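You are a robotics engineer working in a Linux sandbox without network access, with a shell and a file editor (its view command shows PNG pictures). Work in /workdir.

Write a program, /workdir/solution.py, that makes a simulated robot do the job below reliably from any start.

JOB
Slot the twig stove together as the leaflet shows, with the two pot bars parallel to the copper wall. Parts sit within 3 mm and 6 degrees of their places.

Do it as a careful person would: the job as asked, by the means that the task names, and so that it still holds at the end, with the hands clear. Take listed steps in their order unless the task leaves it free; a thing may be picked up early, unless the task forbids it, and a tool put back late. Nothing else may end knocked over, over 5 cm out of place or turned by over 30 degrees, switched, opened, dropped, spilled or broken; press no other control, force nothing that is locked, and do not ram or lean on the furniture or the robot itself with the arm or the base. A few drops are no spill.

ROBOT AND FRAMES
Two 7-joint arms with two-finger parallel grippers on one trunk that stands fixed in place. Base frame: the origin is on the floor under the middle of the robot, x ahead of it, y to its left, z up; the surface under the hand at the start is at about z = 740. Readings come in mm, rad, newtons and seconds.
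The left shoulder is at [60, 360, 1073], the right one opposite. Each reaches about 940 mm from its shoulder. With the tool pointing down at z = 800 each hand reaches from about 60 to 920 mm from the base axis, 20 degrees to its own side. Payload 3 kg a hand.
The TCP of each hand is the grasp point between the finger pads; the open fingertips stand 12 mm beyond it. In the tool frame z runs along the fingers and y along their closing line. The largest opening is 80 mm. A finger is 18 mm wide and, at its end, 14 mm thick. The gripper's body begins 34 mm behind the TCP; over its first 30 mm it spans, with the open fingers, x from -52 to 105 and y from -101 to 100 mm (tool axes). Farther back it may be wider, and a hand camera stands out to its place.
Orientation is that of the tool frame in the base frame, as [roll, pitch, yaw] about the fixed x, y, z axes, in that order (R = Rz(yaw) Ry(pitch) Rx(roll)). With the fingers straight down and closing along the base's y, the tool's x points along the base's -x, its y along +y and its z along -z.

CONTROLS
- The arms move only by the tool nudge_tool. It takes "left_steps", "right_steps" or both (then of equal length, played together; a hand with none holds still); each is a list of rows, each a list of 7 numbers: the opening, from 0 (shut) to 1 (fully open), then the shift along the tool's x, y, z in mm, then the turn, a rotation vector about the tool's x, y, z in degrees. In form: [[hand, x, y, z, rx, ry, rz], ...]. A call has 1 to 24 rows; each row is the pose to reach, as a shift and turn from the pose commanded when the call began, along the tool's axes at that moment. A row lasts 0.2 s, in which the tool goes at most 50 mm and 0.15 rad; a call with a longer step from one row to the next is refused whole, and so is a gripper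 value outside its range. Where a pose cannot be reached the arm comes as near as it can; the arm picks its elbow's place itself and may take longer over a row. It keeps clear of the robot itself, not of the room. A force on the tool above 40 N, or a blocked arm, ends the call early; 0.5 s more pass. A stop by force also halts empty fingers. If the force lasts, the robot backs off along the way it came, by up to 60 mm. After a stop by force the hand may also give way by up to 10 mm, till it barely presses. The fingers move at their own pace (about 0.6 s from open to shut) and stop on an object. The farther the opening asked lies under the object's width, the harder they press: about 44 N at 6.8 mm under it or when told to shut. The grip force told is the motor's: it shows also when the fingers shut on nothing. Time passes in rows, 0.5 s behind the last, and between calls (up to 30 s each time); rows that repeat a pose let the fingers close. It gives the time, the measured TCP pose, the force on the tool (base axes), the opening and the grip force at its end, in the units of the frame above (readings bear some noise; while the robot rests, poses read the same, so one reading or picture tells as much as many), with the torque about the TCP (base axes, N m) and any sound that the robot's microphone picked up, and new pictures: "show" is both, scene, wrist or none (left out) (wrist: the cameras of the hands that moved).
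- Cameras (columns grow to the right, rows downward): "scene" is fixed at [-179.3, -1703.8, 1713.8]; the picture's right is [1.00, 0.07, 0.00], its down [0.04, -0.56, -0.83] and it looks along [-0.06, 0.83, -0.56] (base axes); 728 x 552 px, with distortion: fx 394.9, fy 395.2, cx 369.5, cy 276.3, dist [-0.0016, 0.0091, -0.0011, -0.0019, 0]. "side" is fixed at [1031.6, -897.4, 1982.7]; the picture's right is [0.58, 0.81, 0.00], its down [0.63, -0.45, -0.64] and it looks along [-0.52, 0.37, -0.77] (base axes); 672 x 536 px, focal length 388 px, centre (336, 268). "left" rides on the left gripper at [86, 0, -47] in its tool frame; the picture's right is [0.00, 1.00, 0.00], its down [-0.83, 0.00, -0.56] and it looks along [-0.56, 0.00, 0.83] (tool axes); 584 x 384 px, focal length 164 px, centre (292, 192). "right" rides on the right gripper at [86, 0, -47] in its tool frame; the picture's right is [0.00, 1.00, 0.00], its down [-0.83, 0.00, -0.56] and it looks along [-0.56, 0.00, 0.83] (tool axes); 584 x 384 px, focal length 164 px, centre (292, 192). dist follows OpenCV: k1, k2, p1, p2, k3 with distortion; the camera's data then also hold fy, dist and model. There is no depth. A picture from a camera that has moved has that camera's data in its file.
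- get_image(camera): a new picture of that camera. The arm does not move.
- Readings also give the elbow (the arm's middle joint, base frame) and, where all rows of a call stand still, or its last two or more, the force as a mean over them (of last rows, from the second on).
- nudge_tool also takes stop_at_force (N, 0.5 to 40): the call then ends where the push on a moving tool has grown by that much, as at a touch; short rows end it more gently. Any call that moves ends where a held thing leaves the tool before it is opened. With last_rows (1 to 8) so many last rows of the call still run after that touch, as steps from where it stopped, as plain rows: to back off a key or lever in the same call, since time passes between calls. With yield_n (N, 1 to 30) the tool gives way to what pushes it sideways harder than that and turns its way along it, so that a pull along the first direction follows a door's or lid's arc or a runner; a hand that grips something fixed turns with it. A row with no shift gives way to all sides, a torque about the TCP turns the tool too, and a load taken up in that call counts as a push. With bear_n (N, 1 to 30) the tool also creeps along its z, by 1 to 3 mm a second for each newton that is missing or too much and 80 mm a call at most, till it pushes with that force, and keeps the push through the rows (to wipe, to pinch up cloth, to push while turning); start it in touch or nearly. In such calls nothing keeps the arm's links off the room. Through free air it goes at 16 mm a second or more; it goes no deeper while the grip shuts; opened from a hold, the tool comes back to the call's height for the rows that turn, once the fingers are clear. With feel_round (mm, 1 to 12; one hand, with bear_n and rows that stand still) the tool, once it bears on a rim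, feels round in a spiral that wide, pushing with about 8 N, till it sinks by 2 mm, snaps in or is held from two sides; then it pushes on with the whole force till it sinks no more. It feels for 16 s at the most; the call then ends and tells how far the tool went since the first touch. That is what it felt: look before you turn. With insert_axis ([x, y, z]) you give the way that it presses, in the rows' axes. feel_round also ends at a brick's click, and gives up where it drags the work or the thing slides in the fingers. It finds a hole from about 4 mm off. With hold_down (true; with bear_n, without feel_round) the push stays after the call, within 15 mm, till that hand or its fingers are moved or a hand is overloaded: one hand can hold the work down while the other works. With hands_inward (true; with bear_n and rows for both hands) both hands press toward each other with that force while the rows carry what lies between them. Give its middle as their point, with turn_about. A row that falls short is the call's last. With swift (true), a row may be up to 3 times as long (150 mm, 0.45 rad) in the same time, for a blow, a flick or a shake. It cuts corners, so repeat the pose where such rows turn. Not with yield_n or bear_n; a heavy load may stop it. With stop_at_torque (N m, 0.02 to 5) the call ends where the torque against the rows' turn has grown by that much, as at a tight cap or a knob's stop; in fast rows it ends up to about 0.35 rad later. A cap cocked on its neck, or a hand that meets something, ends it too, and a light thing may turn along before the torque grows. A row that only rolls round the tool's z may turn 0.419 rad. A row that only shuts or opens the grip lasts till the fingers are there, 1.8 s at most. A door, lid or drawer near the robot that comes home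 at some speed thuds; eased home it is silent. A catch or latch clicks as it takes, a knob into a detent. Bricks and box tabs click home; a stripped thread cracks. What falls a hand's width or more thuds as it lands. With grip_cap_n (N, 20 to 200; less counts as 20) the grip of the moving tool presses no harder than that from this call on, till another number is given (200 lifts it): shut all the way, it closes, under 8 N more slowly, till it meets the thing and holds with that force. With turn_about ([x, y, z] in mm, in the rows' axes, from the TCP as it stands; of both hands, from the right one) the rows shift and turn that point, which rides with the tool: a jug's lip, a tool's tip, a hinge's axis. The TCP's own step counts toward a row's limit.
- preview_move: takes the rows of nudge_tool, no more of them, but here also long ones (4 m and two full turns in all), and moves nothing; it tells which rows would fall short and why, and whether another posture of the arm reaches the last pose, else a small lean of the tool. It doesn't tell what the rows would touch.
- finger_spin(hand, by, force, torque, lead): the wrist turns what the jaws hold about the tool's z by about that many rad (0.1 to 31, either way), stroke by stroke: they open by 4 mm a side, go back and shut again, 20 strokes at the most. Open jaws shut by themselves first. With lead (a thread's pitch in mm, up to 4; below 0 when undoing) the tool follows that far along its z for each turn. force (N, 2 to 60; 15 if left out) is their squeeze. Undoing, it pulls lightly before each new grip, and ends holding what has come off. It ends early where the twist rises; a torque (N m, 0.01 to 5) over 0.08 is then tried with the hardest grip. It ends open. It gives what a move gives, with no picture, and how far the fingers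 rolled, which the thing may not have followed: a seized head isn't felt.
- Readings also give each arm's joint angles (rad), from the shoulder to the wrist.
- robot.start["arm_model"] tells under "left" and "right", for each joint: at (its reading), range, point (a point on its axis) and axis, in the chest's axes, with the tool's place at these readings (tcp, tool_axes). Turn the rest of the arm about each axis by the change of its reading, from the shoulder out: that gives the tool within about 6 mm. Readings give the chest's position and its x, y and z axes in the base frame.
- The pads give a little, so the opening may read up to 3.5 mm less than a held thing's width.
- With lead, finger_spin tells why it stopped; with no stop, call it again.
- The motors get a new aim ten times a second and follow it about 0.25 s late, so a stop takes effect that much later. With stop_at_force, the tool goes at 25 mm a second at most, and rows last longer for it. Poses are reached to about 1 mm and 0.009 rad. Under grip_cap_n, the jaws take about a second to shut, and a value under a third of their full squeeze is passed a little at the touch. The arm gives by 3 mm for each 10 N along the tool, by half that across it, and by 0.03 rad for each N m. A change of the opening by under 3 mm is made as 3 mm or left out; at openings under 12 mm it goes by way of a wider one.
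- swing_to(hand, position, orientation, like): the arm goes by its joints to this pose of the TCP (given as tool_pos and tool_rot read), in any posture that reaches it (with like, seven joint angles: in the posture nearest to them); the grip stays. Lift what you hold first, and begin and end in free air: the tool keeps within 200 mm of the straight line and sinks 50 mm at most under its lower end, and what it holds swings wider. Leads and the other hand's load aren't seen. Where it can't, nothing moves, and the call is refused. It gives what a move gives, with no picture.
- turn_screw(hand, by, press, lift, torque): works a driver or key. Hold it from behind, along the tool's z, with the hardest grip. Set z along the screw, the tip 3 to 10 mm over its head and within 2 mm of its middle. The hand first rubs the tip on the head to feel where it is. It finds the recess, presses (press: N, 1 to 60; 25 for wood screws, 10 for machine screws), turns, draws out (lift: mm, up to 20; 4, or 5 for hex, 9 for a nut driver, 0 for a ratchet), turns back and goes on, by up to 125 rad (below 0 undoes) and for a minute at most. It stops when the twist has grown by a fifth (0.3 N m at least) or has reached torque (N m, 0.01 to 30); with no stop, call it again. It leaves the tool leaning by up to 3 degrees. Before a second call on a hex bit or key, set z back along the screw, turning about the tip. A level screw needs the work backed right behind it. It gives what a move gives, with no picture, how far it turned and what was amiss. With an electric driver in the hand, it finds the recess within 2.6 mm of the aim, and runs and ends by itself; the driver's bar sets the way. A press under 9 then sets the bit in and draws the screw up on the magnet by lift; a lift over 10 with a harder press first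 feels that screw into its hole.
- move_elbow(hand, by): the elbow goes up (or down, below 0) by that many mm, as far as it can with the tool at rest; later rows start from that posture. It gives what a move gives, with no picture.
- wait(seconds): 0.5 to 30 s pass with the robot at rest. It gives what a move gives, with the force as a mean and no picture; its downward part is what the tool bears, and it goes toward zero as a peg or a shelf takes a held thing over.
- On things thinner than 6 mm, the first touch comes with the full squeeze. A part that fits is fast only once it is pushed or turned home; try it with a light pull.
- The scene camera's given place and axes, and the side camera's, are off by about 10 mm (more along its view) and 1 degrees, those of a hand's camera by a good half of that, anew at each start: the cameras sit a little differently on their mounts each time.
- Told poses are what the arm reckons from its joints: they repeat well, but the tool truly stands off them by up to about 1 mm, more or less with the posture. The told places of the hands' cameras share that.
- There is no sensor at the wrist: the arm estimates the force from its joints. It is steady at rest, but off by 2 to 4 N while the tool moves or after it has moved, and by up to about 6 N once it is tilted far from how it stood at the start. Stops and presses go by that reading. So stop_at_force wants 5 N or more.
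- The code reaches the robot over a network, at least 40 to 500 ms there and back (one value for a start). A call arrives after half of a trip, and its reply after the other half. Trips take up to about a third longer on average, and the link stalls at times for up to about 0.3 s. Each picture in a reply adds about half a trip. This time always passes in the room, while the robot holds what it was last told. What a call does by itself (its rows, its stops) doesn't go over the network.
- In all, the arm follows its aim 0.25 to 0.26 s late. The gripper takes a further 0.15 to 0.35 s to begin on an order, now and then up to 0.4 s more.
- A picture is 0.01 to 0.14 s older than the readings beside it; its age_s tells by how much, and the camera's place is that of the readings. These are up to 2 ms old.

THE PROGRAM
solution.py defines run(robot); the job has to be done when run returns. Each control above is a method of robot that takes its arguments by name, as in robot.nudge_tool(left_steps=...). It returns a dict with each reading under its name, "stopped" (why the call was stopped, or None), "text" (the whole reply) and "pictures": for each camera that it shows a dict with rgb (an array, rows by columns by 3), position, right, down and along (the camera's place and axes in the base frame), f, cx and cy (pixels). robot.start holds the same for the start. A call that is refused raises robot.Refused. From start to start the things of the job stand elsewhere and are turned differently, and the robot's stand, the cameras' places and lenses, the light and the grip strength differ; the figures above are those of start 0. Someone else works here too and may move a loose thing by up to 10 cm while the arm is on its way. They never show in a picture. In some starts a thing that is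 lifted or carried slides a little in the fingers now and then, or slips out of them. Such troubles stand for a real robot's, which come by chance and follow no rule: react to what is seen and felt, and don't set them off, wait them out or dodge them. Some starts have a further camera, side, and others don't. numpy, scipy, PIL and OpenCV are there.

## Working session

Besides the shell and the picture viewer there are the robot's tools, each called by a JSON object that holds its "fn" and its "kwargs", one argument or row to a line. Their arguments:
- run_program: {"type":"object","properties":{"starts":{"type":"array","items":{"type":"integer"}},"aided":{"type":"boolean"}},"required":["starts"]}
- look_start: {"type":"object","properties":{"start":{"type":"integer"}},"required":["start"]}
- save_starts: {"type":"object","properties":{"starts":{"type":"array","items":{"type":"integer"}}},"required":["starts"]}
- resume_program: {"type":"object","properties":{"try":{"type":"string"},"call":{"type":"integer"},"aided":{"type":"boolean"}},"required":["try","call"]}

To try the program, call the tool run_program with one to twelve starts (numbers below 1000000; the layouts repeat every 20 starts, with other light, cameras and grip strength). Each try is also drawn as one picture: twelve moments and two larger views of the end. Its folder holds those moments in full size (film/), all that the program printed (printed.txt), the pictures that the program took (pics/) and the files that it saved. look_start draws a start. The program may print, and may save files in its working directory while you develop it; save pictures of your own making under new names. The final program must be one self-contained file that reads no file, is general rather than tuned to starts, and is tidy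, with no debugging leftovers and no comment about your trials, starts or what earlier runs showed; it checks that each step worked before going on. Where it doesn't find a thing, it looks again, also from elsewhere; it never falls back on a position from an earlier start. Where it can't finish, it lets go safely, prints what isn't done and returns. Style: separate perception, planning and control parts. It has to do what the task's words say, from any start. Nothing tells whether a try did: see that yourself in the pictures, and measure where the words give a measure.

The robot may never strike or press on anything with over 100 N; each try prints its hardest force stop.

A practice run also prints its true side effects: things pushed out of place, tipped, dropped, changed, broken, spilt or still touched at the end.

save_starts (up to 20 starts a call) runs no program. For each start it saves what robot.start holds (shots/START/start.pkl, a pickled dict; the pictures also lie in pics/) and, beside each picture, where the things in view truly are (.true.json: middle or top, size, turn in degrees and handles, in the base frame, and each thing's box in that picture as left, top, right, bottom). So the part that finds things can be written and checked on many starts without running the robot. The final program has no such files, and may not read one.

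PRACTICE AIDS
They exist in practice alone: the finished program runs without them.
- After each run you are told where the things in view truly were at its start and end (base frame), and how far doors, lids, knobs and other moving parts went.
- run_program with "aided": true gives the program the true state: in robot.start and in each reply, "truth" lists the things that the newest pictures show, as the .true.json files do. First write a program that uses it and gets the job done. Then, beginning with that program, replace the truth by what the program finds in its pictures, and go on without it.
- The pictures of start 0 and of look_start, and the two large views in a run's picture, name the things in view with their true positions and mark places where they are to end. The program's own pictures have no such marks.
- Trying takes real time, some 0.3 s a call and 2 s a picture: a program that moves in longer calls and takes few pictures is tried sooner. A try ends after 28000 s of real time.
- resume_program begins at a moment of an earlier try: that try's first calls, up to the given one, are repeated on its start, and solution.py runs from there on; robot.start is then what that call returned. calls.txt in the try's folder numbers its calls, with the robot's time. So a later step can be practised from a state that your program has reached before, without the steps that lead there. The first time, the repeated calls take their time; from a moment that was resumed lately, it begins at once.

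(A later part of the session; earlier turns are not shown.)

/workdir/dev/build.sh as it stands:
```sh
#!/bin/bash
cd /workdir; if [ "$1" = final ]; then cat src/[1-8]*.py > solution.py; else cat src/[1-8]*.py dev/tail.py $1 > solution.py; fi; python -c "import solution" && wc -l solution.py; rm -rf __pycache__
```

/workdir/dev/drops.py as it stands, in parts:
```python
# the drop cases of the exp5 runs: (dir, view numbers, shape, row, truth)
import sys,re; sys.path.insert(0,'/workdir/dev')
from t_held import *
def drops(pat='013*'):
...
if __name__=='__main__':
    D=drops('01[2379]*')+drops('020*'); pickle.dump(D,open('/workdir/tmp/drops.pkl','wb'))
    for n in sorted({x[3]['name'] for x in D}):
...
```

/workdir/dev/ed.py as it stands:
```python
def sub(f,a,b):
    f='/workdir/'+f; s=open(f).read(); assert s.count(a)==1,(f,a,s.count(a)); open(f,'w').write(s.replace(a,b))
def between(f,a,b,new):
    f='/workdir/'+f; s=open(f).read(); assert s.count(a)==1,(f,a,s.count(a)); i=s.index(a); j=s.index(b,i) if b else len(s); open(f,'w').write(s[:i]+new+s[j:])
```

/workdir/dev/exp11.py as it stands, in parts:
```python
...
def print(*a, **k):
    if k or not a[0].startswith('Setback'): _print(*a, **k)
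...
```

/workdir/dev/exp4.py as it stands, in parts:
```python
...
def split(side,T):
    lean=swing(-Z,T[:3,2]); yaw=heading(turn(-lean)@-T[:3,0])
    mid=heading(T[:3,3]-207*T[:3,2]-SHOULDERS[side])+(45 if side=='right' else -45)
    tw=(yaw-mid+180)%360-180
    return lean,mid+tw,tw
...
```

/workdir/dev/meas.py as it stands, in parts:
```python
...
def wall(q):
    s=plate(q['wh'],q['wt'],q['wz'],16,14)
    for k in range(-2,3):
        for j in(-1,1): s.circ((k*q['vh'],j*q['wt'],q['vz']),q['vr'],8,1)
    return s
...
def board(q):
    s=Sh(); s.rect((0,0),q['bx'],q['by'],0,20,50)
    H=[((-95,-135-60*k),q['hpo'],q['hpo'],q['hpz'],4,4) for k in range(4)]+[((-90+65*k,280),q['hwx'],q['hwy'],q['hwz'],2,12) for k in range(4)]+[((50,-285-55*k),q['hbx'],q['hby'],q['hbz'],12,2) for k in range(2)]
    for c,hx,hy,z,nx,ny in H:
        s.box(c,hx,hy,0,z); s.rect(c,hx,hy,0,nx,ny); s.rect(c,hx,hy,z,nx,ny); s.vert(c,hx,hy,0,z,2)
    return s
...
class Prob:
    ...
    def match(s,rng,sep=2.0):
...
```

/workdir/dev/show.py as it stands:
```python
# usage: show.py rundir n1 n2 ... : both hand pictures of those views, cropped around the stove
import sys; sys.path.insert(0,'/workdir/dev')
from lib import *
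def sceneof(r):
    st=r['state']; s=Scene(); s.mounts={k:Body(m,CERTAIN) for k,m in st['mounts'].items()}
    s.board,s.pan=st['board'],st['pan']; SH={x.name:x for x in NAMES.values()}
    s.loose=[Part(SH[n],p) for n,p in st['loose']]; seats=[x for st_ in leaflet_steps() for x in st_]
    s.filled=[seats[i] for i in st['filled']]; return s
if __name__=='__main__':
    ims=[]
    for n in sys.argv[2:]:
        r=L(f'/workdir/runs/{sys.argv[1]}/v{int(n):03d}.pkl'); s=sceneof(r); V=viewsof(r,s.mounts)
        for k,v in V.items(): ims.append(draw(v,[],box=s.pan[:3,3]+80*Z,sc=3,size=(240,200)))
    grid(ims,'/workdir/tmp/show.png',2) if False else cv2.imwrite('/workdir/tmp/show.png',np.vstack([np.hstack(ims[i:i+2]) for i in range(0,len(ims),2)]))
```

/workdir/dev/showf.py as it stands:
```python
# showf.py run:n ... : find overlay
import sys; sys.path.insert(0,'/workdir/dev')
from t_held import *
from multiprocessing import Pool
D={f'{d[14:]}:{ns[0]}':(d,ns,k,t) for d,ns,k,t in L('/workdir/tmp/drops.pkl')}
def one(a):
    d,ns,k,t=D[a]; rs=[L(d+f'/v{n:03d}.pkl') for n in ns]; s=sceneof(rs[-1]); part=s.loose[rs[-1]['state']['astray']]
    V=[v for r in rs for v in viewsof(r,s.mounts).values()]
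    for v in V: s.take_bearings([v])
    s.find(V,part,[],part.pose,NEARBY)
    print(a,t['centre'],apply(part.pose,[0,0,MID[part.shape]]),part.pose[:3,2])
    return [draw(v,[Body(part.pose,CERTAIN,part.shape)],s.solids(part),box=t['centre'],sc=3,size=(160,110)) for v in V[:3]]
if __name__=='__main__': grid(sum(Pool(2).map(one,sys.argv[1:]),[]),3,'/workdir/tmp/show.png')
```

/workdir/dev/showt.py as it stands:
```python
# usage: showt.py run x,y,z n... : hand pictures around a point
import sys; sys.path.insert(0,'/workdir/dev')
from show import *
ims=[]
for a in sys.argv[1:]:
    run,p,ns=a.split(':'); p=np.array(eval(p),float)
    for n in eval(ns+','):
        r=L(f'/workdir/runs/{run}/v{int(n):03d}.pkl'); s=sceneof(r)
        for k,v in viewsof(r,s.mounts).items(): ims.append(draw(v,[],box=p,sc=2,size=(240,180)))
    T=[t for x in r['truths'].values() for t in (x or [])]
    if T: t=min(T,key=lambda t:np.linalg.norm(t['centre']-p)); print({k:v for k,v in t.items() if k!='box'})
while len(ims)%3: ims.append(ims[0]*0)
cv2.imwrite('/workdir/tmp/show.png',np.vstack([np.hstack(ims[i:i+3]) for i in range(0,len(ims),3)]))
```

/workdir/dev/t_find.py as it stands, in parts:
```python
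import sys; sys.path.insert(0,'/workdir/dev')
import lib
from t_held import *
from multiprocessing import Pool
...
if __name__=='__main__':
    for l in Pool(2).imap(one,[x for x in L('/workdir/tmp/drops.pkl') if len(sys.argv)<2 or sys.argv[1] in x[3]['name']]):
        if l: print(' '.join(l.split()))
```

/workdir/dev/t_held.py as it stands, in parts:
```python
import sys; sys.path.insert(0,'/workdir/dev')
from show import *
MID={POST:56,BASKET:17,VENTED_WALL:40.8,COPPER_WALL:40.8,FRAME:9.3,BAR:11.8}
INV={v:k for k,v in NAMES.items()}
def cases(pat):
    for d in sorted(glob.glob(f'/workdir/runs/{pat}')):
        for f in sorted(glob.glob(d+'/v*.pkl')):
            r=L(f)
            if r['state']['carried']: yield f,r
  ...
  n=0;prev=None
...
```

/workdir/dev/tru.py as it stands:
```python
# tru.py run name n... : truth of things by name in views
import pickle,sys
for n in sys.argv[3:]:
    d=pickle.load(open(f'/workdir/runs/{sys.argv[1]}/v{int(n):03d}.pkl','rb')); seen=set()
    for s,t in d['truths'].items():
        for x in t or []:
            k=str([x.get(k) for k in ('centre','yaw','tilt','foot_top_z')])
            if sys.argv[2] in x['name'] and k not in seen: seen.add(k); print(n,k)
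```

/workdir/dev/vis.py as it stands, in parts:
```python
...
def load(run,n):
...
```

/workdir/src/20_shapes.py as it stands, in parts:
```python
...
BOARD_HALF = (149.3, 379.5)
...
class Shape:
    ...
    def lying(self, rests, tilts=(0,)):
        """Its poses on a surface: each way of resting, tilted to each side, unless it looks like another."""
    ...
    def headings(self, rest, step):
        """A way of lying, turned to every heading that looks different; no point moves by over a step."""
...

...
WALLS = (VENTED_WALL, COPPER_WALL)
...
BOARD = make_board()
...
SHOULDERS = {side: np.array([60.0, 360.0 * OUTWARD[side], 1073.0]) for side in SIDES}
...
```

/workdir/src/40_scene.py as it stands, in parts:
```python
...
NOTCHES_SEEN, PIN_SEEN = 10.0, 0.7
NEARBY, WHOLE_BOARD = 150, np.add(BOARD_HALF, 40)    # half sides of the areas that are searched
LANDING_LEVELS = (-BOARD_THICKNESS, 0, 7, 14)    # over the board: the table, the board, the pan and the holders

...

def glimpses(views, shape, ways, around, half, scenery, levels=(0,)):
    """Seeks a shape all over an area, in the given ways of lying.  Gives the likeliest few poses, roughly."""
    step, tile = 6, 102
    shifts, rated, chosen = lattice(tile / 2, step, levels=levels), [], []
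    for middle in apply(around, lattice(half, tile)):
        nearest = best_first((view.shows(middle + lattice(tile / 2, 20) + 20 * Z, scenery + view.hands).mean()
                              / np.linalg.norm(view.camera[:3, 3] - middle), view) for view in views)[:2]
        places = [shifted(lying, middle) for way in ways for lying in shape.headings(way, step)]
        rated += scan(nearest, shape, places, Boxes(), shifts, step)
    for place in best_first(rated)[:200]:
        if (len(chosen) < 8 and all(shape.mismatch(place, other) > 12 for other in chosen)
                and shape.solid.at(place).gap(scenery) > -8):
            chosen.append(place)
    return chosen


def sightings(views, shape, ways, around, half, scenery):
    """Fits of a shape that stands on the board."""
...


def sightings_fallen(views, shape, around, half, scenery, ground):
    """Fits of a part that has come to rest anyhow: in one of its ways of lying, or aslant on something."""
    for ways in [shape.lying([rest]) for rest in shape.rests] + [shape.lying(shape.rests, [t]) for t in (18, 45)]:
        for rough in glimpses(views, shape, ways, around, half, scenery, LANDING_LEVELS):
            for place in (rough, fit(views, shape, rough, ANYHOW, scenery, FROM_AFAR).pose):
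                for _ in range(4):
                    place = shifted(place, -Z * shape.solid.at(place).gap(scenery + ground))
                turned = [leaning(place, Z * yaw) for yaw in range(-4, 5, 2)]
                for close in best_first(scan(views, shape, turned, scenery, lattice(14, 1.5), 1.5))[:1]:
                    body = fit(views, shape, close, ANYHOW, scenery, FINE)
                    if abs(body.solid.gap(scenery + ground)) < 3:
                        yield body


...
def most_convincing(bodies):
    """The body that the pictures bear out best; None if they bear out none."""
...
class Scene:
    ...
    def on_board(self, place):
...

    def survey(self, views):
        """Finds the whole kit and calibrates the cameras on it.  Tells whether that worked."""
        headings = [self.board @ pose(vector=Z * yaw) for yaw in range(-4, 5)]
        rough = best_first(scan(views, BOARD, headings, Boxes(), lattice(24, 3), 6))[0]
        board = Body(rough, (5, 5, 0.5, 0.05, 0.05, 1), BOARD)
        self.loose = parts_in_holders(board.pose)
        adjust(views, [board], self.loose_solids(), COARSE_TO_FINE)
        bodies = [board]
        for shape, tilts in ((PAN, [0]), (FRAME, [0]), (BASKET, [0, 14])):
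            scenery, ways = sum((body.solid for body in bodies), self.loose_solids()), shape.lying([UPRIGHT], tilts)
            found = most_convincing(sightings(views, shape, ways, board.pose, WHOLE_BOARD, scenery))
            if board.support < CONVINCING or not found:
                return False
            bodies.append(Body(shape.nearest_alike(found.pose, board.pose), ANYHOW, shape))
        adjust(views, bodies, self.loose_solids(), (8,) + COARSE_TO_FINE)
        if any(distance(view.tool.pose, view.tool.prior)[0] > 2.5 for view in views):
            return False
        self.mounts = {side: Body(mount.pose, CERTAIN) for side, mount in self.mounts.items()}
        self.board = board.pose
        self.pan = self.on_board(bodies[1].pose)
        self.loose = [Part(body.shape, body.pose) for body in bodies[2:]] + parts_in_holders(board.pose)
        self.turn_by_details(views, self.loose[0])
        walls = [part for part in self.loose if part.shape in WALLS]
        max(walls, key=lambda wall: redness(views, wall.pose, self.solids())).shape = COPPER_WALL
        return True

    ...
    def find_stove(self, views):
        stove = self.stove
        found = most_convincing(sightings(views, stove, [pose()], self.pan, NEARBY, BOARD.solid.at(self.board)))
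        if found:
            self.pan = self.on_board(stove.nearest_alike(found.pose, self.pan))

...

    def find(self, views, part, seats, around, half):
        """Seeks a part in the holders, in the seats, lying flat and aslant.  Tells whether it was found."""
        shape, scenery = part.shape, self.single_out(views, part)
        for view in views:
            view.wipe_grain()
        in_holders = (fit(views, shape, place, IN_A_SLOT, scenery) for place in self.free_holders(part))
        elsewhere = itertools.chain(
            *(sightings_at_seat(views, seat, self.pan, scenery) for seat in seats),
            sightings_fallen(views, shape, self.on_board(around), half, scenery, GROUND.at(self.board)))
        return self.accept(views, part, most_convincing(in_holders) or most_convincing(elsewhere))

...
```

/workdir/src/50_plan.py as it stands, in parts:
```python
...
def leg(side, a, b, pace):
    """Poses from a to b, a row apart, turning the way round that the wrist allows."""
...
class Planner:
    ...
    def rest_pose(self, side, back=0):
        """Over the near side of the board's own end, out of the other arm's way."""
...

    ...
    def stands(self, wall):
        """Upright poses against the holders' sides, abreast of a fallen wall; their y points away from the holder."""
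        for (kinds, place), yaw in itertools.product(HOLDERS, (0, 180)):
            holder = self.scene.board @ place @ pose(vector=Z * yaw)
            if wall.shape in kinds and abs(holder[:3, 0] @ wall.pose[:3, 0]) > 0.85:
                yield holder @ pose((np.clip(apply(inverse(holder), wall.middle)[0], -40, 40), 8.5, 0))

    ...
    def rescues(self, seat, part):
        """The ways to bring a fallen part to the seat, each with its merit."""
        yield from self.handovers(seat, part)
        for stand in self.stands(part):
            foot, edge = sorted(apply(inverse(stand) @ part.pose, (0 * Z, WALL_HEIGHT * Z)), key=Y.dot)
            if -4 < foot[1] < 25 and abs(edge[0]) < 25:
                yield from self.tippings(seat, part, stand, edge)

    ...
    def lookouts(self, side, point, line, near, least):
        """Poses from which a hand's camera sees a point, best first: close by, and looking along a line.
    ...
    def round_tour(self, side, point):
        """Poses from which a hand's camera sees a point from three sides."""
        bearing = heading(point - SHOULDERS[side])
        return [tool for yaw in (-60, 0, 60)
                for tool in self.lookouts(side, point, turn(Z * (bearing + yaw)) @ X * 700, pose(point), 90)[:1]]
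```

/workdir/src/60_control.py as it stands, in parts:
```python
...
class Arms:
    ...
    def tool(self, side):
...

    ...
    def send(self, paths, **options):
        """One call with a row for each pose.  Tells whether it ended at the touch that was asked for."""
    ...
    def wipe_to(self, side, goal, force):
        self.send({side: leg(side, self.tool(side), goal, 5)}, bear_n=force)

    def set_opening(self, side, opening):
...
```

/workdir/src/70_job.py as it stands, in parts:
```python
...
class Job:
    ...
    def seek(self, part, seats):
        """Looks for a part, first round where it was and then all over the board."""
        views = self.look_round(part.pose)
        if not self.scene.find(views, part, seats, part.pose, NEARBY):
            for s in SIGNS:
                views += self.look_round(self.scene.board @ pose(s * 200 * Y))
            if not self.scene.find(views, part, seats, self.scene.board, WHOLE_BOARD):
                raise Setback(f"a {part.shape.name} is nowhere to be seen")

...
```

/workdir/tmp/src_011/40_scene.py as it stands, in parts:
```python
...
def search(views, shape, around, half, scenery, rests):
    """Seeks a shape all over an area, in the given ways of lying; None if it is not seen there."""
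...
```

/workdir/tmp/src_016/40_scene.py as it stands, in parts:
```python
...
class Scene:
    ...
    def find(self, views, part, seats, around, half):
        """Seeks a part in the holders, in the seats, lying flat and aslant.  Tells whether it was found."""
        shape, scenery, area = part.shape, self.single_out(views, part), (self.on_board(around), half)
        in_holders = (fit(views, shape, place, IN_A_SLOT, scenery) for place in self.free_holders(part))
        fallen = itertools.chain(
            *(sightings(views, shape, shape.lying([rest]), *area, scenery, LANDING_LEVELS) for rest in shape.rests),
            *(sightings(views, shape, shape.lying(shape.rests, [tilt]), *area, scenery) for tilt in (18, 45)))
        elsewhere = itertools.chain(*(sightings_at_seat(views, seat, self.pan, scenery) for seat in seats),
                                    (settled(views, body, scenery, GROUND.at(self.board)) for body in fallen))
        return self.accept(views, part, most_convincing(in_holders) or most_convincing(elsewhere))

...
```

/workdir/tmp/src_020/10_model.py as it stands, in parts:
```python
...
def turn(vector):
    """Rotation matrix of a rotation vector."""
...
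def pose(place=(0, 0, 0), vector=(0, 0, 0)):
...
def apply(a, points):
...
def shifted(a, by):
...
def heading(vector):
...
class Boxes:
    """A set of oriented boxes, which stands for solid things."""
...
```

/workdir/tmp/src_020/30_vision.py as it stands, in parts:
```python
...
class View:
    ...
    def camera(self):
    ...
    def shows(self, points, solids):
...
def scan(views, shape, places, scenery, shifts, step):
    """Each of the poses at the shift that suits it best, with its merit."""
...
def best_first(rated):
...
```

{"fn": "run_program", "kwargs": {
  "starts": [6,7,12,15],
  "aided": true
}}

```text
start 6: the program ran to its end; ended at 1389 s after 606 calls; force stops 0; side effects: none; picture: runs/021_start6/film.png
truly, at the start (base frame, mm): black fire basket middle [628.0, 181.0, 766.0], turned -102.0 degrees; grooved corner post middle [534.0, -105.0, 805.0], turned -90.0 degrees; grooved corner post middle [534.0, -165.0, 805.0], turned -90.0 degrees; grooved corner post middle [534.0, -225.0, 805.0], turned -90.0 degrees; grooved corner post middle [534.0, -285.0, 805.0], turned -90.0 degrees; vented stove wall middle [540.0, 310.0, 790.0], turned -90.0 degrees; vented stove wall middle [605.0, 310.0, 790.0], turned -90.0 degrees; vented stove wall middle [670.0, 310.0, 790.0], turned -90.0 degrees; copper feed wall middle [734.0, 310.0, 790.0], turned -90.0 degrees; black top frame middle [667.0, -139.0, 758.0], turned -81.0 degrees; pot bar middle [679.0, -255.0, 761.0], turned 0.0 degrees; pot bar middle [679.0, -310.0, 761.0], turned 0.0 degrees; square ash pan middle [654.0, 30.0, 765.0], turned -90.0 degrees; twig stove board middle [629.0, 30.0, 751.0], turned -90.0 degrees; twig stove leaflet middle [914.0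, -75.0, 873.0], turned -87.0 degrees
truly, at the end (base frame, mm): black fire basket middle [654.0, 30.0, 778.0], turned -13.0 degrees; grooved corner post middle [708.0, -24.0, 817.0], turned -90.0 degrees; grooved corner post middle [600.0, -24.0, 817.0], turned -90.0 degrees; grooved corner post middle [600.0, 84.0, 817.0], turned -90.0 degrees; grooved corner post middle [708.0, 84.0, 817.0], turned 90.0 degrees; vented stove wall middle [487.0, 308.0, 750.0], turned -89.0 degrees; vented stove wall middle [654.0, -24.0, 822.0], turned 0.0 degrees; vented stove wall middle [708.0, 30.0, 822.0], turned -90.0 degrees; copper feed wall middle [600.0, 31.0, 822.0], turned -90.0 degrees; black top frame middle [654.0, 30.0, 872.0], turned -90.0 degrees; pot bar middle [679.0, -239.0, 756.0], turned 0.0 degrees; pot bar middle [678.0, -333.0, 751.0], turned 0.0 degrees
Not done; not in place: vented wall, pot bar, pot bar

start 7: the program ran to its end; ended at 1574 s after 521 calls; force stops 0; side effects: none; picture: runs/021_start7/film.png
truly, at the start (base frame, mm): black fire basket middle [524.0, -70.0, 765.0], turned -132.0 degrees; grooved corner post middle [584.0, -155.0, 805.0], turned -90.0 degrees; grooved corner post middle [584.0, -215.0, 805.0], turned -90.0 degrees; grooved corner post middle [584.0, -275.0, 805.0], turned -90.0 degrees; grooved corner post middle [584.0, -335.0, 805.0], turned -90.0 degrees; vented stove wall middle [590.0, 260.0, 790.0], turned -90.0 degrees; vented stove wall middle [655.0, 260.0, 790.0], turned -90.0 degrees; vented stove wall middle [720.0, 260.0, 790.0], turned -90.0 degrees; copper feed wall middle [784.0, 260.0, 790.0], turned -90.0 degrees; black top frame middle [729.0, -195.0, 758.0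], turned -90.0 degrees; pot bar middle [729.0, -305.0, 761.0], turned 0.0 degrees; pot bar middle [729.0, -360.0, 761.0], turned 0.0 degrees; square ash pan middle [704.0, -20.0, 765.0], turned -90.0 degrees; twig stove board middle [679.0, -20.0, 751.0], turned -90.0 degrees
truly, at the end (base frame, mm): black fire basket middle [704.0, -20.0, 778.0], turned -172.0 degrees; grooved corner post middle [758.0, -74.0, 817.0], turned -90.0 degrees; grooved corner post middle [650.0, -74.0, 817.0], turned -90.0 degrees; grooved corner post middle [650.0, 34.0, 817.0], turned -90.0 degrees; grooved corner post middle [758.0, 34.0, 817.0], turned -180.0 degrees; vented stove wall middle [628.0, 260.0, 764.0], turned -90.0 degrees; vented stove wall middle [672.0, 265.0, 766.0], turned -89.0 degrees; vented stove wall middle [681.0, 259.0, 767.0], turned -89.0 degrees; copper feed wall middle [738.0, 261.0, 767.0], turned -90.0 degrees; black top frame middle [704.0, -19.0, 872.0], turned -90.0 degrees; pot bar middle [727.0, -19.0, 878.0], turned 90.0 degrees; pot bar middle [729.0, -372.0, 757.0], turned 0.0 degrees
Not done; not in place: vented wall, vented wall, vented wall, copper wall, pot bar

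start 12: the program ran to its end; ended at 1639 s after 626 calls; force stops 0; side effects: none; picture: runs/021_start12/film.png
truly, at the start (base frame, mm): black fire basket middle [610.0, 61.0, 766.0], turned -122.0 degrees; grooved corner post middle [634.0, -55.0, 805.0], turned -90.0 degrees; grooved corner post middle [634.0, -115.0, 805.0], turned -90.0 degrees; grooved corner post middle [634.0, -175.0, 805.0], turned -90.0 degrees; grooved corner post middle [634.0, -235.0, 805.0], turned -90.0 degrees; vented stove wall middle [640.0, 360.0, 790.0], turned -90.0 degrees; vented stove wall middle [705.0, 360.0, 790.0], turned -90.0 degrees; vented stove wall middle [770.0, 360.0, 790.0], turned -90.0 degrees; copper feed wall middle [834.0, 360.0, 790.0], turned -90.0 degrees; black top frame middle [779.0, -95.0, 758.0], turned -90.0 degrees; pot bar middle [779.0, -205.0, 761.0], turned 0.0 degrees; pot bar middle [779.0, -260.0, 761.0], turned 0.0 degrees; twig stove board middle [729.0, 80.0, 751.0], turned -90.0 degrees; square ash pan middle [754.0, 80.0, 765.0], turned -90.0 degrees
truly, at the end (base frame, mm): black fire basket middle [754.0, 80.0, 778.0], turned -98.0 degrees; grooved corner post middle [808.0, 135.0, 817.0], turned 0.0 degrees; grooved corner post middle [700.0, 134.0, 817.0], turned -180.0 degrees; grooved corner post middle [700.0, 26.0, 817.0], turned -90.0 degrees; grooved corner post middle [808.0, 27.0, 817.0], turned -180.0 degrees; vented stove wall middle [700.0, 81.0, 822.0], turned -90.0 degrees; vented stove wall middle [808.0, 80.0, 822.0], turned -90.0 degrees; vented stove wall middle [781.0, 360.0, 764.0], turned -91.0 degrees; copper feed wall middle [805.0, 355.0, 765.0], turned -91.0 degrees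; black top frame middle [754.0, 81.0, 873.0], turned -90.0 degrees; pot bar middle [776.0, 81.0, 879.0], turned 90.0 degrees; pot bar middle [777.0, -283.0, 751.0], turned 0.0 degrees
Not done; not in place: vented wall, vented wall, pot bar

start 15: the program crashed; ended at 775 s after 374 calls; force stops 0; side effects: none; picture: runs/021_start15/film.png
truly, at the start (base frame, mm): black fire basket middle [423.0, 120.0, 765.0], turned -18.0 degrees; grooved corner post middle [484.0, -5.0, 805.0], turned -90.0 degrees; grooved corner post middle [484.0, -65.0, 805.0], turned -90.0 degrees; grooved corner post middle [484.0, -125.0, 805.0], turned -90.0 degrees; grooved corner post middle [484.0, -185.0, 805.0], turned -90.0 degrees; vented stove wall middle [490.0, 410.0, 790.0], turned -90.0 degrees; vented stove wall middle [555.0, 410.0, 790.0], turned -90.0 degrees; vented stove wall middle [620.0, 410.0, 790.0], turned -90.0 degrees; copper feed wall middle [684.0, 410.0, 790.0], turned -90.0 degrees; black top frame middle [592.0, -60.0, 758.0], turned -79.0 degrees; pot bar middle [629.0, -155.0, 761.0], turned 0.0 degrees; pot bar middle [629.0, -210.0, 761.0], turned 0.0 degrees; square ash pan middle [604.0, 130.0, 765.0], turned -90.0 degrees; twig stove board middle [579.0, 130.0, 751.0], turned -90.0 degrees
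truly, at the end (base frame, mm): black fire basket middle [603.0, 130.0, 778.0], turned 6.0 degrees; grooved corner post middle [657.0, 184.0, 817.0], turned -90.0 degrees; grooved corner post middle [657.0, 76.0, 817.0], turned -90.0 degrees; grooved corner post middle [549.0, 183.0, 817.0], turned -90.0 degrees; grooved corner post middle [549.0, 76.0, 817.0], turned -91.0 degrees; vented stove wall middle [485.0, 411.0, 790.0], turned -90.0 degrees; vented stove wall middle [488.0, 399.0, 804.0], turned -89.0 degrees; vented stove wall middle [578.0, 410.0, 764.0], turned -90.0 degrees; copper feed wall middle [682.0, 410.0, 790.0], turned -90.0 degrees; black top frame middle [591.0, -60.0, 758.0], turned -79.0 degrees; pot bar middle [629.0, -155.0, 761.0], turned 0.0 degrees; pot bar middle [629.0, -210.0, 761.0], turned 0.0 degrees; twig stove board middle [578.0, 130.0, 751.0], turned -90.0 degrees; square ash pan middle [603.0, 130.0, 765.0], turned -90.0 degrees; teal pack towel middle [615.0, -612.0, 761.0], its own corners [[711.0, -531.0, 741.0], [686.0, -605.0, 741.0], [575.0, -714.0, 758.0], [632.0, -541.0, 747.0]], 22% lying open
Traceback (most recent call last):
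  File "solution.py", line 1893, in run
    job.assemble()
    ~~~~~~~~~~~~^^
  File "solution.py", line 1984, in _assemble
    try: job.carry_out(step)
         ~~~~~~~~~~~~~^^^^^^
  File "solution.py", line 1864, in carry_out
    self.advance(step)
    ~~~~~~~~~~~~^^^^^^
  File "solution.py", line 1914, in f
    try: r = orig(*a, **k)
             ~~~~^^^^^^^^^
  File "solution.py", line 1837, in advance
    self.seek(self.astray, seats)
    ~~~~~~~~~^^^^^^^^^^^^^^^^^^^^
  File "solution.py", line 1914, in f
    try: r = orig(*a, **k)
             ~~~~^^^^^^^^^
  File "solution.py", line 1650, in seek
    if not self.scene.find(views, part, seats, part.pose, NEARBY):
           ~~~~~~~~~~~~~~~^^^^^^^^^^^^^^^^^^^^^^^^^^^^^^^^^^^^^^^
  File "solution.py", line 1914, in f
    try: r = orig(*a, **k)
             ~~~~^^^^^^^^^
  File "solution.py", line 1003, in find
    return self.accept(views, part, most_convincing(in_holders) or most_convincing(elsewhere))
                                                                   ~~~~~~~~~~~~~~~^^^^^^^^^^^
  File "solution.py", line 858, in most_convincing
    for body in bodies:
                ^^^^^^
  File "solution.py", line 851, in sightings_at_seat
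    for _, place in scan(views, seat.shape, [pan @ seat.pose], scenery, shifts, 2):
                    ~~~~^^^^^^^^^^^^^^^^^^^^^^^^^^^^^^^^^^^^^^^^^^^^^^^^^^^^^^^^^^
  File "solution.py", line 717, in scan
    sums, counts = zip(*(view.rate_shifts(shape, place, scenery, shifts, step) for view in views))
    ^^^^^^^^^^^^
ValueError: not enough values to unpack (expected 2, got 0)
```

```bash
cd /workdir; dev/build.sh final; cat > dev/tr2.py <<'E'
# short trace with the truth beside each find
import re,sys,pickle,numpy as np
MID={'post':56,'basket':17,'wall':40.8,'frame':9.3,'bar':11.8}
from scipy.spatial.transform import Rotation as R
for run in sys.argv[1:]:
    print('==',run); v=0; out=[]
    for l in open(f'/workdir/runs/{run}/log.txt'):
        l=' '.join(l.split()[1:])
        if l.startswith('views'): v=int(l.split()[1])
        elif l.startswith('DROP'): out.append('\n'+' '.join(l.split()[:3]))
        elif l.startswith('FIND'):
            p=np.array(re.search(r'\[(.*)\]',l)[1].split(),float); k=l.split()[2]; r=R.from_rotvec(p[3:],degrees=True); m=p[:3]+r.apply([0,0,MID[k]])
            T=[t for n in range(v-2,v+1) for x in pickle.load(open(f'/workdir/runs/{run}/v{n:03d}.pkl','rb'))['truths'].values() for t in x or [] if k in t['name'] and (k!='wall' or l.split()[1] in t['name'])]
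            t=min(T,key=lambda t:np.linalg.norm(t['centre']-m)) if T else dict(centre=m*0,tilt=0)
            out.append(f"v{v} notfound" if 'False' in l else f"v{v} find({m[0]:.0f},{m[1]:.0f},{m[2]:.0f} t{t['tilt']} e{np.linalg.norm(t['centre']-m):.0f})")
        elif re.match('PLAN (DRAG|TIP|RELAY)',l): out.append(l.split()[1]+(str(np.array(re.search(r'\[(.*)\]',l)[1].split(),float)[:2].round().astype(int)) if '[' in l else ''))
        elif l.startswith('SETBACK') and 'injected' not in l: out.append('!'+re.sub('the |vented |copper |wall |pot bar |to its place|corner post |a ','',' '.join(l.split()[3:]))[:40])
        elif l.startswith('SEATED') and out: out.append(l[:11])
    print('; '.join(out))
E
python dev/tr2.py 021_start6 021_start12 021_start15
```

```text
1898 solution.py
== 021_start6

DROP vented wall; v24 find(669,310,789 t0 e1); SEATED Fals; SEATED True; 
DROP vented wall; v31 find(617,318,762 t108 e1); SEATED Fals; 
DROP vented wall; v35 find(491,310,750 t90 e0); SEATED Fals; TIP[660 318]; SEATED True; DRAG[-5  0]; !no hand can bring ; v42 find(487,309,750 t90 e0); SEATED Fals; DRAG[-2  0]; !no hand can bring ; v46 find(487,309,751 t90 e1); SEATED Fals; DRAG[-1  0]; !no hand can bring ; v50 find(485,308,750 t90 e1); SEATED Fals; DRAG[1 0]; !no hand can bring ; v54 find(485,308,750 t90 e0); SEATED Fals; DRAG[0 0]; !no hand can bring ; v58 find(486,308,750 t90 e1); SEATED Fals; DRAG[0 0]; !no hand can bring ; v62 find(486,308,750 t90 e0); SEATED Fals; DRAG[0 0]; !no hand can bring ; !could not be put in; 
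DROP copper wall; v67 find(684,311,762 t73 e1); SEATED Fals; TIP[725 311]; SEATED True; SEATED True; 
DROP pot bar; v77 find(677,-255,761 t114 e17); SEATED Fals; 
DROP pot bar; v81 find(679,-333,752 t90 e2); SEATED Fals; TIP[ 679 -319]; !fallen did not come up against holder; v85 find(679,-333,753 t90 e2); SEATED Fals; TIP[ 679 -319]; !fallen did not come up against holder; v89 find(679,-333,753 t90 e2); SEATED Fals; TIP[ 679 -319]; !fallen did not come up against holder; v93 find(679,-333,753 t90 e2); SEATED Fals; TIP[ 679 -319]; !fallen did not come up against holder; v97 find(679,-333,753 t90 e2); SEATED Fals; TIP[ 679 -319]; !fallen did not come up against holder; v101 find(679,-333,753 t90 e2); SEATED Fals; TIP[ 679 -319]; !fallen did not come up against holder; v105 find(679,-333,753 t90 e2); SEATED Fals; TIP[ 679 -319]; !fallen did not come up against holder; v109 find(679,-333,753 t90 e2); SEATED Fals; TIP[ 679 -319]; !fallen did not come up against holder; v113 find(679,-333,753 t90 e2); SEATED Fals; TIP[ 679 -319]; !fallen did not come up against holder; !could not be put in
== 021_start12

DROP vented wall; v26 find(661,361,765 t90 e1); SEATED Fals; 
DROP vented wall; v30 find(704,362,788 t0 e2); SEATED Fals; 
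DROP vented wall; v34 find(915,232,770 t56 e172); SEATED Fals; SEATED True; DRAG[-9  0]; !no hand can bring ; v41 find(658,361,765 t90 e2); SEATED Fals; TIP[696 361]; !fallen did not come up against holder; v45 find(756,24,824 t0 e77); SEATED Fals; !is not seen where it was; v49 find(897,-64,770 t0 e177); SEATED Fals; !no hand can bring ; v52 find(955,-108,783 t0 e242); SEATED Fals; !no hand can bring ; v55 find(952,-53,778 t0 e201); SEATED Fals; !no hand can bring ; v58 find(954,-108,783 t0 e241); SEATED Fals; !no hand can bring ; v61 find(900,-4,781 t0 e132); SEATED Fals; !no hand can bring ; !could not be put in; 
DROP copper wall; v65 find(842,359,767 t90 e1); SEATED Fals; DRAG[-62   0]; !left arm fell short of its aim; v69 find(783,355,767 t90 e1); SEATED Fals; TIP[826 355]; !fingers missed their grip; v73 find(668,360,765 t88 e137); SEATED Fals; DRAG[-16   0]; !no hand can bring ; v77 find(654,355,764 t88 e151); SEATED Fals; TIP[696 355]; SEATED True; SEATED True; 
DROP pot bar; v88 find(780,-213,761 t90 e2); SEATED Fals; RELAY; SEATED True; 
DROP pot bar; v97 find(777,-283,753 t90 e2); SEATED Fals; TIP[ 777 -269]; !fallen did not come up against holder; v101 find(778,-283,753 t90 e2); SEATED Fals; TIP[ 778 -269]; !fingers missed their grip; v105 find(777,-283,753 t90 e2); SEATED Fals; TIP[ 777 -269]; !fallen did not come up against holder; v109 find(777,-283,753 t90 e2); SEATED Fals; TIP[ 777 -269]; !fallen did not come up against holder; v113 find(777,-283,753 t90 e2); SEATED Fals; TIP[ 777 -269]; !fallen did not come up against holder; v117 find(777,-283,753 t90 e2); SEATED Fals; TIP[ 777 -269]; !fallen did not come up against holder; v121 find(777,-283,753 t90 e2); SEATED Fals; TIP[ 777 -269]; !fallen did not come up against holder; v125 find(777,-283,753 t90 e2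); SEATED Fals; TIP[ 777 -269]; !fingers missed their grip; !could not be put in
== 021_start15

DROP vented wall; v25 find(745,309,781 t57 e187); SEATED Fals; 
DROP vented wall; v29 find(580,410,764 t90 e1); SEATED Fals; !fingers missed their grip; v33 find(487,411,792 t3 e2); SEATED Fals; 
DROP vented wall; v37 find(487,411,790 t3 e2); SEATED Fals; !does not go in; v53 find(487,411,791 t3 e2); SEATED Fals; !does not go in; v71 find(340,382,754 t3 e152); SEATED Fals; !is not seen where it was
```

```bash
cd /workdir; python dev/tr2.py 021_start7 | cut -c1-700; python dev/tru.py 021_start12 wall 33;  python dev/tru.py 021_start15 wall 24; python dev/showt.py 021_start12:800,360,780:32,33,34 021_start15:590,410,780:23,24,25
```

```text
== 021_start7

DROP vented wall; v24 find(484,359,782 t56 e169); SEATED Fals; 
DROP vented wall; v28 find(672,265,766 t93 e0); SEATED Fals; 
DROP vented wall; v32 find(859,149,778 t87 e211); SEATED Fals; TIP[710 265]; !fingers met something on their way down; v36 find(681,259,768 t87 e1); SEATED Fals; !is not seen where it was; v40 notfound; v46 find(445,-174,781 t90 e471); SEATED Fals; !is not seen where it was; v50 find(772,-13,820 t87 e292); SEATED Fals; !is not seen where it was; v54 find(871,48,769 t87 e284); SEATED Fals; !no hand can bring ; v57 find(867,-68,773 t87 e377); SEATED Fals; !no hand can bring ; v60 find(902,-179,782 t87 e490); SEATED Fals; !no hand can bring ; v63 find(869,-69,777 t87 e378); SEATED Fals; !no hand can bring ; v66 find(912,-181,778 t87 e497); SEATED Fals; !no hand can bring ; !could not be put in;
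DROP copper wall; v70 find(738,261,767 t86 e0); SEATED Fals; !no hand can bring ; v73 find(737,261,766 t86 e1); SEATED Fals; !no hand can bring ; v76 find(738,261,766 t86 e1); SEATED Fals; !no hand can bring ; v79 find(738,261,766 t86 e1); SEATED Fals; !no hand can bring ; v82 find(738,261,766 t86 e1); SEATED Fals; !no hand can bring ; v85 find(737,261,766 t86 e1); SEATED Fals; !no hand can bring ; v88 find(738,261,766 t86 e1); SEATED Fals; !no hand can bring ; v91 find(738,261,766 t86 e1); SEATED Fals; !no hand can bring ; v94 find(738,261,766 t86 e1); SEATED Fals; !no hand can bring ; !could not be put in; SEATED True; 
DROP pot bar; v101 find(860,-158,765 t0 e201); SEATED Fals; 
DROP pot bar; v105 find(727,-306,760 t0 e10); SEATED Fals; SEATED True; !no hand can bring ; v112 find(882,-5,752 t0 e200); SEATED Fals; !no hand can bring ; v115 find(880,-67,753 t0 e203); SEATED Fals; !no hand can bring ; v118 find(881,-1,755 t0 e198); SEATED Fals; !no hand can bring ; v121 find(880,-66,753 t0 e203); SEATED Fals; !no hand can bring ; v124 find(877,-140,758 t0 e227); SEATED Fals; !no hand can bring ; v127 find(887,-7,748 t0 e207); SEATED Fals; !no hand can bring ; v130 find(884,14,752 t0 e204); SEATED Fals; !no hand can bring ; !could not be put in
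33 [[660.0, 361.0, 764.0], -90.0, 90, [763.0, 765.0]]
33 [[704.0, 362.0, 790.0], -90.0, 0, [749.0, 830.0]]
33 [[801.0, 360.0, 784.0], -90.0, 56, [760.0, 807.0]]
33 [[836.0, 360.0, 790.0], -90.0, 3, [749.0, 830.0]]
24 [[490.0, 410.0, 790.0], -90.0, 1, [749.0, 830.0]]
24 [[552.0, 410.0, 790.0], -90.0, 3, [749.0, 830.0]]
24 [[587.0, 410.0, 784.0], -90.0, 57, [760.0, 807.0]]
24 [[684.0, 410.0, 790.0], -90.0, 0, [749.0, 830.0]]
{'name': 'vented stove wall', 'centre': [801.0, 360.0, 784.0], 'size': [99.0, 2.0, 81.0], 'yaw': -90.0, 'tilt': 56, 'foot_top_z': [760.0, 807.0]}
{'name': 'vented stove wall', 'centre': [587.0, 410.0, 784.0], 'size': [99.0, 2.0, 81.0], 'yaw': -90.0, 'tilt': 57, 'foot_top_z': [760.0, 807.0]}
```

View /workdir/tmp/show.png

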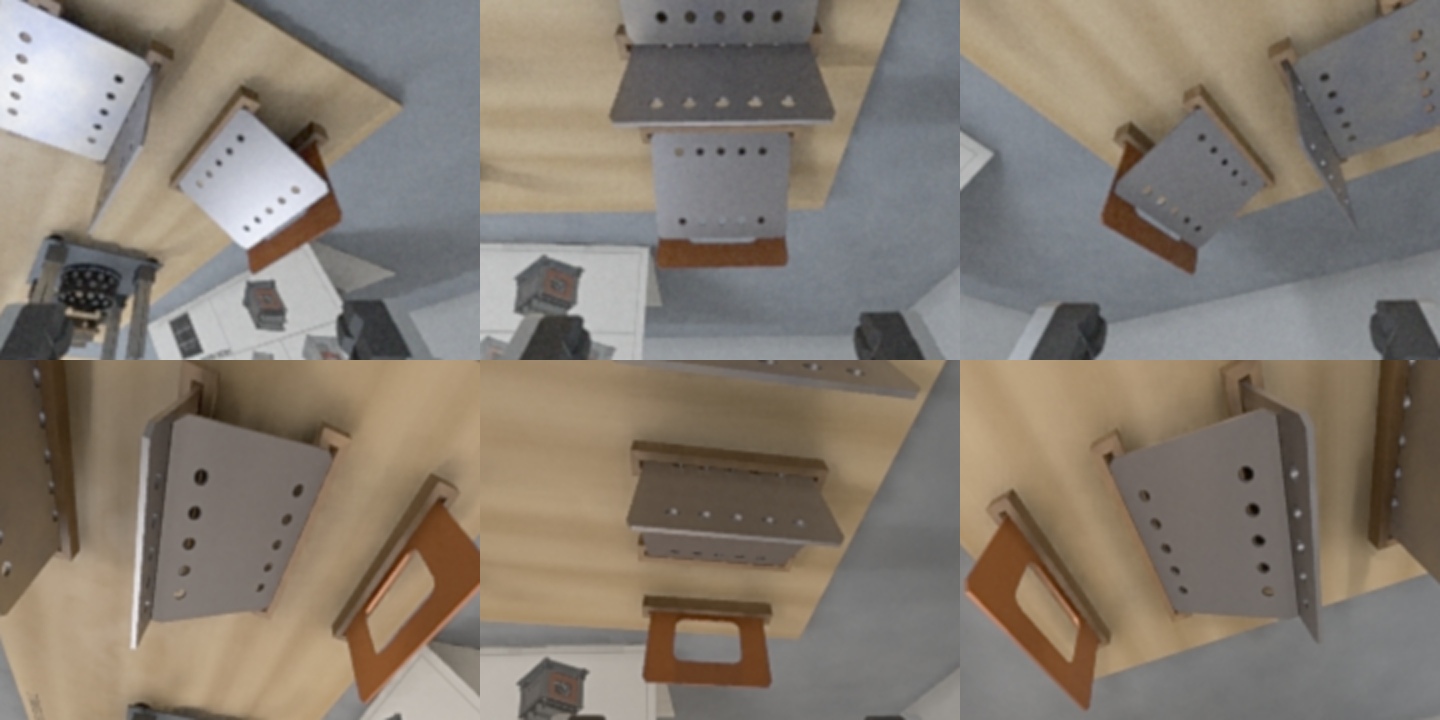

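```bash
cd /workdir; f(){ grep -A$3 -m$4 "$2" runs/$1/log.txt | tail -$5 | grep -v " fit \|views" | sed 's/ j \[.*//' | tr -s ' ' | cut -c1-130; echo; }; f 021_start6 "PLAN TIP" 7 1 8; grep -A60 -m1 "PLAN TIP" runs/021_start6/log.txt | grep INHAND; f 021_start12 "PLAN TIP" 4 1 5; python dev/tru.py 021_start12 vented 42 44;  grep -B5 -m1 "fell short" runs/021_start12/log.txt | sed 's/ j \[.*//' | tr -s ' '| cut -c1-130; grep -h -A45 "PLAN TIP" runs/021_start{6,12}/log.txt | grep INHAND
```

```text
 437.1 PLAN TIP [660.22 317.68 748.8 0. -0.02 -89.96]
 439.8 mv l 5 [593.6 318.9 823.9] err [-0.19 0.11 -0.4 ] 0.4 w 59.6 F [-0.8, -0.6, 1.2]
 442.1 mv l 4 9.0 [594. 318.7 784.6] err [ 0.21 -0.09 0.3 ] 0.3 w 59.6 F [-0.4, 0.4, 1.0]
 443.9 mv l 3 7.0 TOUCH [611.1 318.3 780.4] err [-6.08 -0.5 0.67] 0.4 w 60.1 F [-2.5, 0.1, -0.3]
 448.8 mv l 21 27.0 [660.8 318.1 821.1] err [0.56 0.41 0.94] 0.7 w 59.7 F [-0.7, -0.1, 1.2]
 450.7 mv l 3 [660.3 318.3 821. ] err [-0.5 0.2 -0.1] 0.4 w 1.9 F [-2.7, -0.2, 0.6]
 452.1 mv l 2 20.0 [660.6 318.4 838.8] err [ 0.3 0.1 -0.2] 0.1 w 1.9 F [-0.8, -0.2, -2.0]
 457.8 mv l 24 [654.2 -24.2 957.9] err [0.39 0.16 1.05] 0.4 w 1.9 F [0.1, 0.8, -1.3]

 457.8 INHAND vented wall [-0.16  0.12  0.25 -0.04 -0.07 -0.1 ] w 1.9
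 522.4 PLAN TIP [695.67 360.55 749.37 0.03 0.02 -89.99]
 525.3 mv l 6 [633.1 362.7 813.4] err [-0.38 -0.04 -0.16] 0.4 w 59.6 F [-0.5, 0.0, 1.2]
 527.6 mv l 4 9.0 [633.3 363. 773.9] err [-0.18 0.26 0.34] 0.2 w 59.6 F [0.2, 0.1, 0.9]
 529.1 mv l 3 7.0 [652.8 362. 780.6] err [-0.4 -0.74 -0.2 ] 0.4 w 59.6 F [-1.1, -1.0, 0.5]
 529.1 SETBACK in tip_up the fallen wall did not come up against the holder

42 [[656.0, 361.0, 764.0], -90.0, 90, [763.0, 765.0]]
42 [[808.0, 80.0, 822.0], -90.0, 0, [781.0, 862.0]]
42 [[801.0, 360.0, 784.0], -90.0, 56, [760.0, 807.0]]
44 [[667.0, 360.0, 764.0], -90.0, 90, [763.0, 765.0]]
44 [[808.0, 80.0, 822.0], -90.0, 0, [781.0, 862.0]]
44 [[801.0, 360.0, 784.0], -90.0, 56, [760.0, 807.0]]
 849.7 mv l 3 [841.8 358.9 824.1] err [0. 0.1 0.2] 0.0 w 0.0 F [-0.4, 0.1, -0.6]
 852.7 mv l 6 7.0 TOUCH [841.9 358.8 778. ] err [ 0.02 -0.24 5.12] 0.3 w 0.0 F [-0.2, -0.1, 1.4]
 856.0 mv l 13 [782.6 358.6 777.8] err [ 2.63 -0.19 -0.19] 0.5 w 0.0 F [4.0, 0.3, 12.5]
 858.1 mv l 3 [782.4 358.7 778.1] err [-0.2 0.1 0.3] 0.1 w 13.0 F [1.5, 0.1, 0.6]
 859.8 mv l 5 [780. 358.8 814.3] err [-2.4 0.1 -8.8] 0.7 w 13.0 F [0.4, 0.4, -1.0]
 859.8 SETBACK in follow the left arm fell short of its aim
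 457.8 INHAND vented wall [-0.16  0.12  0.25 -0.04 -0.07 -0.1 ] w 1.9
 833.6 INHAND copper wall [ 0.33  0.12  0.88 -0.07 -0.45 -0.14] w 1.9
 879.8 INHAND top frame [ 0.49  0.03 -0.16  0.26  0.37  0.05] w 2.4
1022.1 INHAND copper wall [-0.94  0.    1.79 -0.11 -0.27  0.16] w 1.8
1024.2 INHAND copper wall [-1.19 -0.03  1.89 -0.16 -0.26  0.17] w 1.8
```

```bash
cd /workdir; cat > /tmp/e.py <<'E'
import sys; sys.path.insert(0,'/workdir/dev')
from ed import *
P='src/50_plan.py'; J='src/70_job.py'; S='src/40_scene.py'
sub(P,"if wall.shape in kinds and abs(","if kinds is WALLS and wall.shape in WALLS and abs(")
sub(P,"if -4 < foot[1] < 25 and","if (6 if foot[2] > 8 else -4) < foot[1] < 25 and")
between(P,'''        bearing = heading(point - SHOULDERS[side])
        return [tool for yaw in (-60''',None,'''        lines = [turn(Z * (heading(point - SHOULDERS[side]) + yaw)) @ X * 700 for yaw in (-60, 0, 60)]
        stops = [tool for line in lines for tool in self.lookouts(side, point, line, pose(point), 90)[:1]]
        return stops or [self.rest_pose(side)]


''')
sub('src/60_control.py','''        self.send({side: leg(side, self.tool(side), goal, 5)}, bear_n=force)
''','''        """Moves along while pressing down, and lifts off at the end."""
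        self.send({side: leg(side, self.tool(side), goal, 5)}, bear_n=force)
        self.send({side: [shifted(self.tool(side), Z * 25)] * 2})
''')
sub(S,'''NEARBY, WHOLE_BOARD = 150, np.add(BOARD_HALF, 40)    # half sides of the areas that are searched
''','''SEARCH_STEP = 6
''')
between(S,'def glimpses(','    for place in best_first(rated)[:200]','''def search_area(board, around=None):
    """Spots that cover the board and its margins, in patches; all of them, or those round a place."""
    spots = np.moveaxis(np.mgrid[-186:160:SEARCH_STEP, -432:433:SEARCH_STEP, :1][..., 0], 0, -1)
    patches = [apply(board, patch.reshape(-1, 3))
               for strip in np.array_split(spots, 3) for patch in np.array_split(strip, 8, axis=1)]
    return [patch for patch in patches if around is None or abs(patch[:, 1] - around[1, 3]).min() < 120]


def glimpses(views, shape, ways, area, scenery, levels=(0,)):
    """Seeks a shape all over an area, in the given ways of lying.  Gives the likeliest few poses, roughly."""
    rated, chosen = [], []
    for patch in area:
        middle = patch.mean(0)
        shifts = np.concatenate([patch - middle + Z * level for level in levels])
        nearest = best_first((view.shows(patch[::7] + 20 * Z, scenery + view.hands).mean()
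                              / np.linalg.norm(view.camera[:3, 3] - middle), view) for view in views)[:2]
        places = [shifted(lying, middle) for way in ways for lying in shape.headings(way, SEARCH_STEP)]
        rated += scan(nearest, shape, places, Boxes(), shifts, SEARCH_STEP)
''')
s=open('/workdir/'+S).read()
s=s.replace('around, half, scenery','area, scenery').replace('ways, board.pose, WHOLE_BOARD, scenery','ways, search_area(board.pose), scenery').replace('(18, 45)','(18, 36)')
s=s.replace('def find(self, views, part, seats, around, half)','def find(self, views, part, seats, area)').replace('self.on_board(around), half, scenery','area, scenery')
open('/workdir/'+S,'w').write(s)
sub(S,'''        stove = self.stove
        found = most_convincing(sightings(views, stove, [pose()], self.pan, NEARBY, BOARD''','''        stove, area = self.stove, search_area(self.board, self.pan)
        found = most_convincing(sightings(views, stove, [pose()], area, BOARD''')
sub(J,'seats, part.pose, NEARBY)','seats, search_area(self.scene.board, part.pose))')
sub(J,'seats, self.scene.board, WHOLE_BOARD)','seats, search_area(self.scene.board))')
sub('dev/t_find.py','part.pose,NEARBY','search_area(s.board,part.pose)')
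sub('dev/showf.py','part.pose,NEARBY','search_area(s.board,part.pose)')
sub('dev/drops.py',"drops('020*')","drops('02*')")
sub('dev/t_find.py',"if len(sys.argv)<2 or sys.argv[1] in x[3]['name']","if len(sys.argv)<2 or re.search(sys.argv[1],f\"{x[0]}:{x[1][0]} {x[3]['name']}\")")
sub('dev/t_find.py',"import lib\n","import lib,re\n")
E
python /tmp/e.py; dev/build.sh final; cd dev; export OMP_NUM_THREADS=1; python drops.py >/dev/null; timeout 560 python t_find.py '021|013_start14:28' | sed 's/_start/_/' | cut -c1-120
```

```text
1909 solution.py
013_14:28 vented wall tilt 46/92 True err 185.6 good [0 0] bad [ 0.73 88.18 185.59] t 32
021_12:24 vented wall tilt 90/91 True err 1.5 good [ 0.83 114.54] bad [ 0.38 291.88 64.32] t 6
021_12:32 vented wall tilt 56/97 True err 209.7 good [0 0] bad [ 0.77 194.65 209.7 ] t 31
021_12:63 copper wall tilt 90/90 True err 0.6 good [ 0.91 299.43] bad [ 0.32 25.46 314.86] t 7
021_12:86 pot bar tilt 90/89 True err 1.6 good [ 0.85 182.53] bad [ 0.4 188.56 15.5 ] t 8
021_12:95 pot bar tilt 90/88 True err 1.8 good [ 0.86 224.07] bad [ 0.44 240.61 10.51] t 8
021_15:23 vented wall tilt 57/2 True err 267.1 good [0 0] bad [ 0.68 67.18 267.11] t 33
021_15:27 vented wall tilt 90/91 True err 0.6 good [ 0.84 67.2 ] bad [ 0.37 34.64 294.61] t 6
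021_15:35 vented wall tilt 3/2 True err 14.5 good [0 0] bad [ 0.79 125.33 14.53] t 0
021_6:29 vented wall tilt 108/108 True err 0.7 good [ 0.89 171.91] bad [ 0.41 153.26 9.56] t 7
021_6:33 vented wall tilt 90/90 True err 0.3 good [ 0.88 169.43] bad [ 0.53 35.49 362.91] t 6
021_6:65 copper wall tilt 73/107 True err 0.6 good [ 0.92 296.8 ] bad [ 0.31 61.91 150.27] t 6
021_6:75 pot bar tilt 114/3 True err 17.2 good [0 0] bad [ 0.5 21.7 17.17] t 0
021_6:79 pot bar tilt 90/113 True err 94.4 good [ 0.65 219.08] bad [ 0.81 116.36 94.37] t 7
021_7:22 vented wall tilt 56/97 True err 260.6 good [0 0] bad [ 0.75 124.67 260.61] t 28
021_7:26 vented wall tilt 93/91 True err 0.4 good [ 0.87 148.07] bad [ 0.42 164.45 196.17] t 6
021_7:30 vented wall tilt 87/88 True err 1.2 good [ 0.58 188.36] bad [ 0.46 170.34 163.99] t 27
021_7:68 copper wall tilt 86/92 True err 0.5 good [ 0.85 106.5 ] bad [ 0.32 52.36 294.99] t 7
021_7:103 pot bar tilt 121/10 True err 66.3 good [0 0] bad [ 0.68 45.5 66.29] t 0
```

```bash
cd /workdir/dev; export OMP_NUM_THREADS=1; python showf.py 021_start12:32 021_start7:22 021_start6:79 021_start15:23
```

```text
021_start7:22 [621.0, 260.0, 784.0] [845.19 127.55 773.28] [ 0.11 -0.99 -0.11]
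021_start6:79 [678.0, -333.0, 751.0] [ 678.76 -238.74  755.32] [-0.    0.92 -0.38]
```

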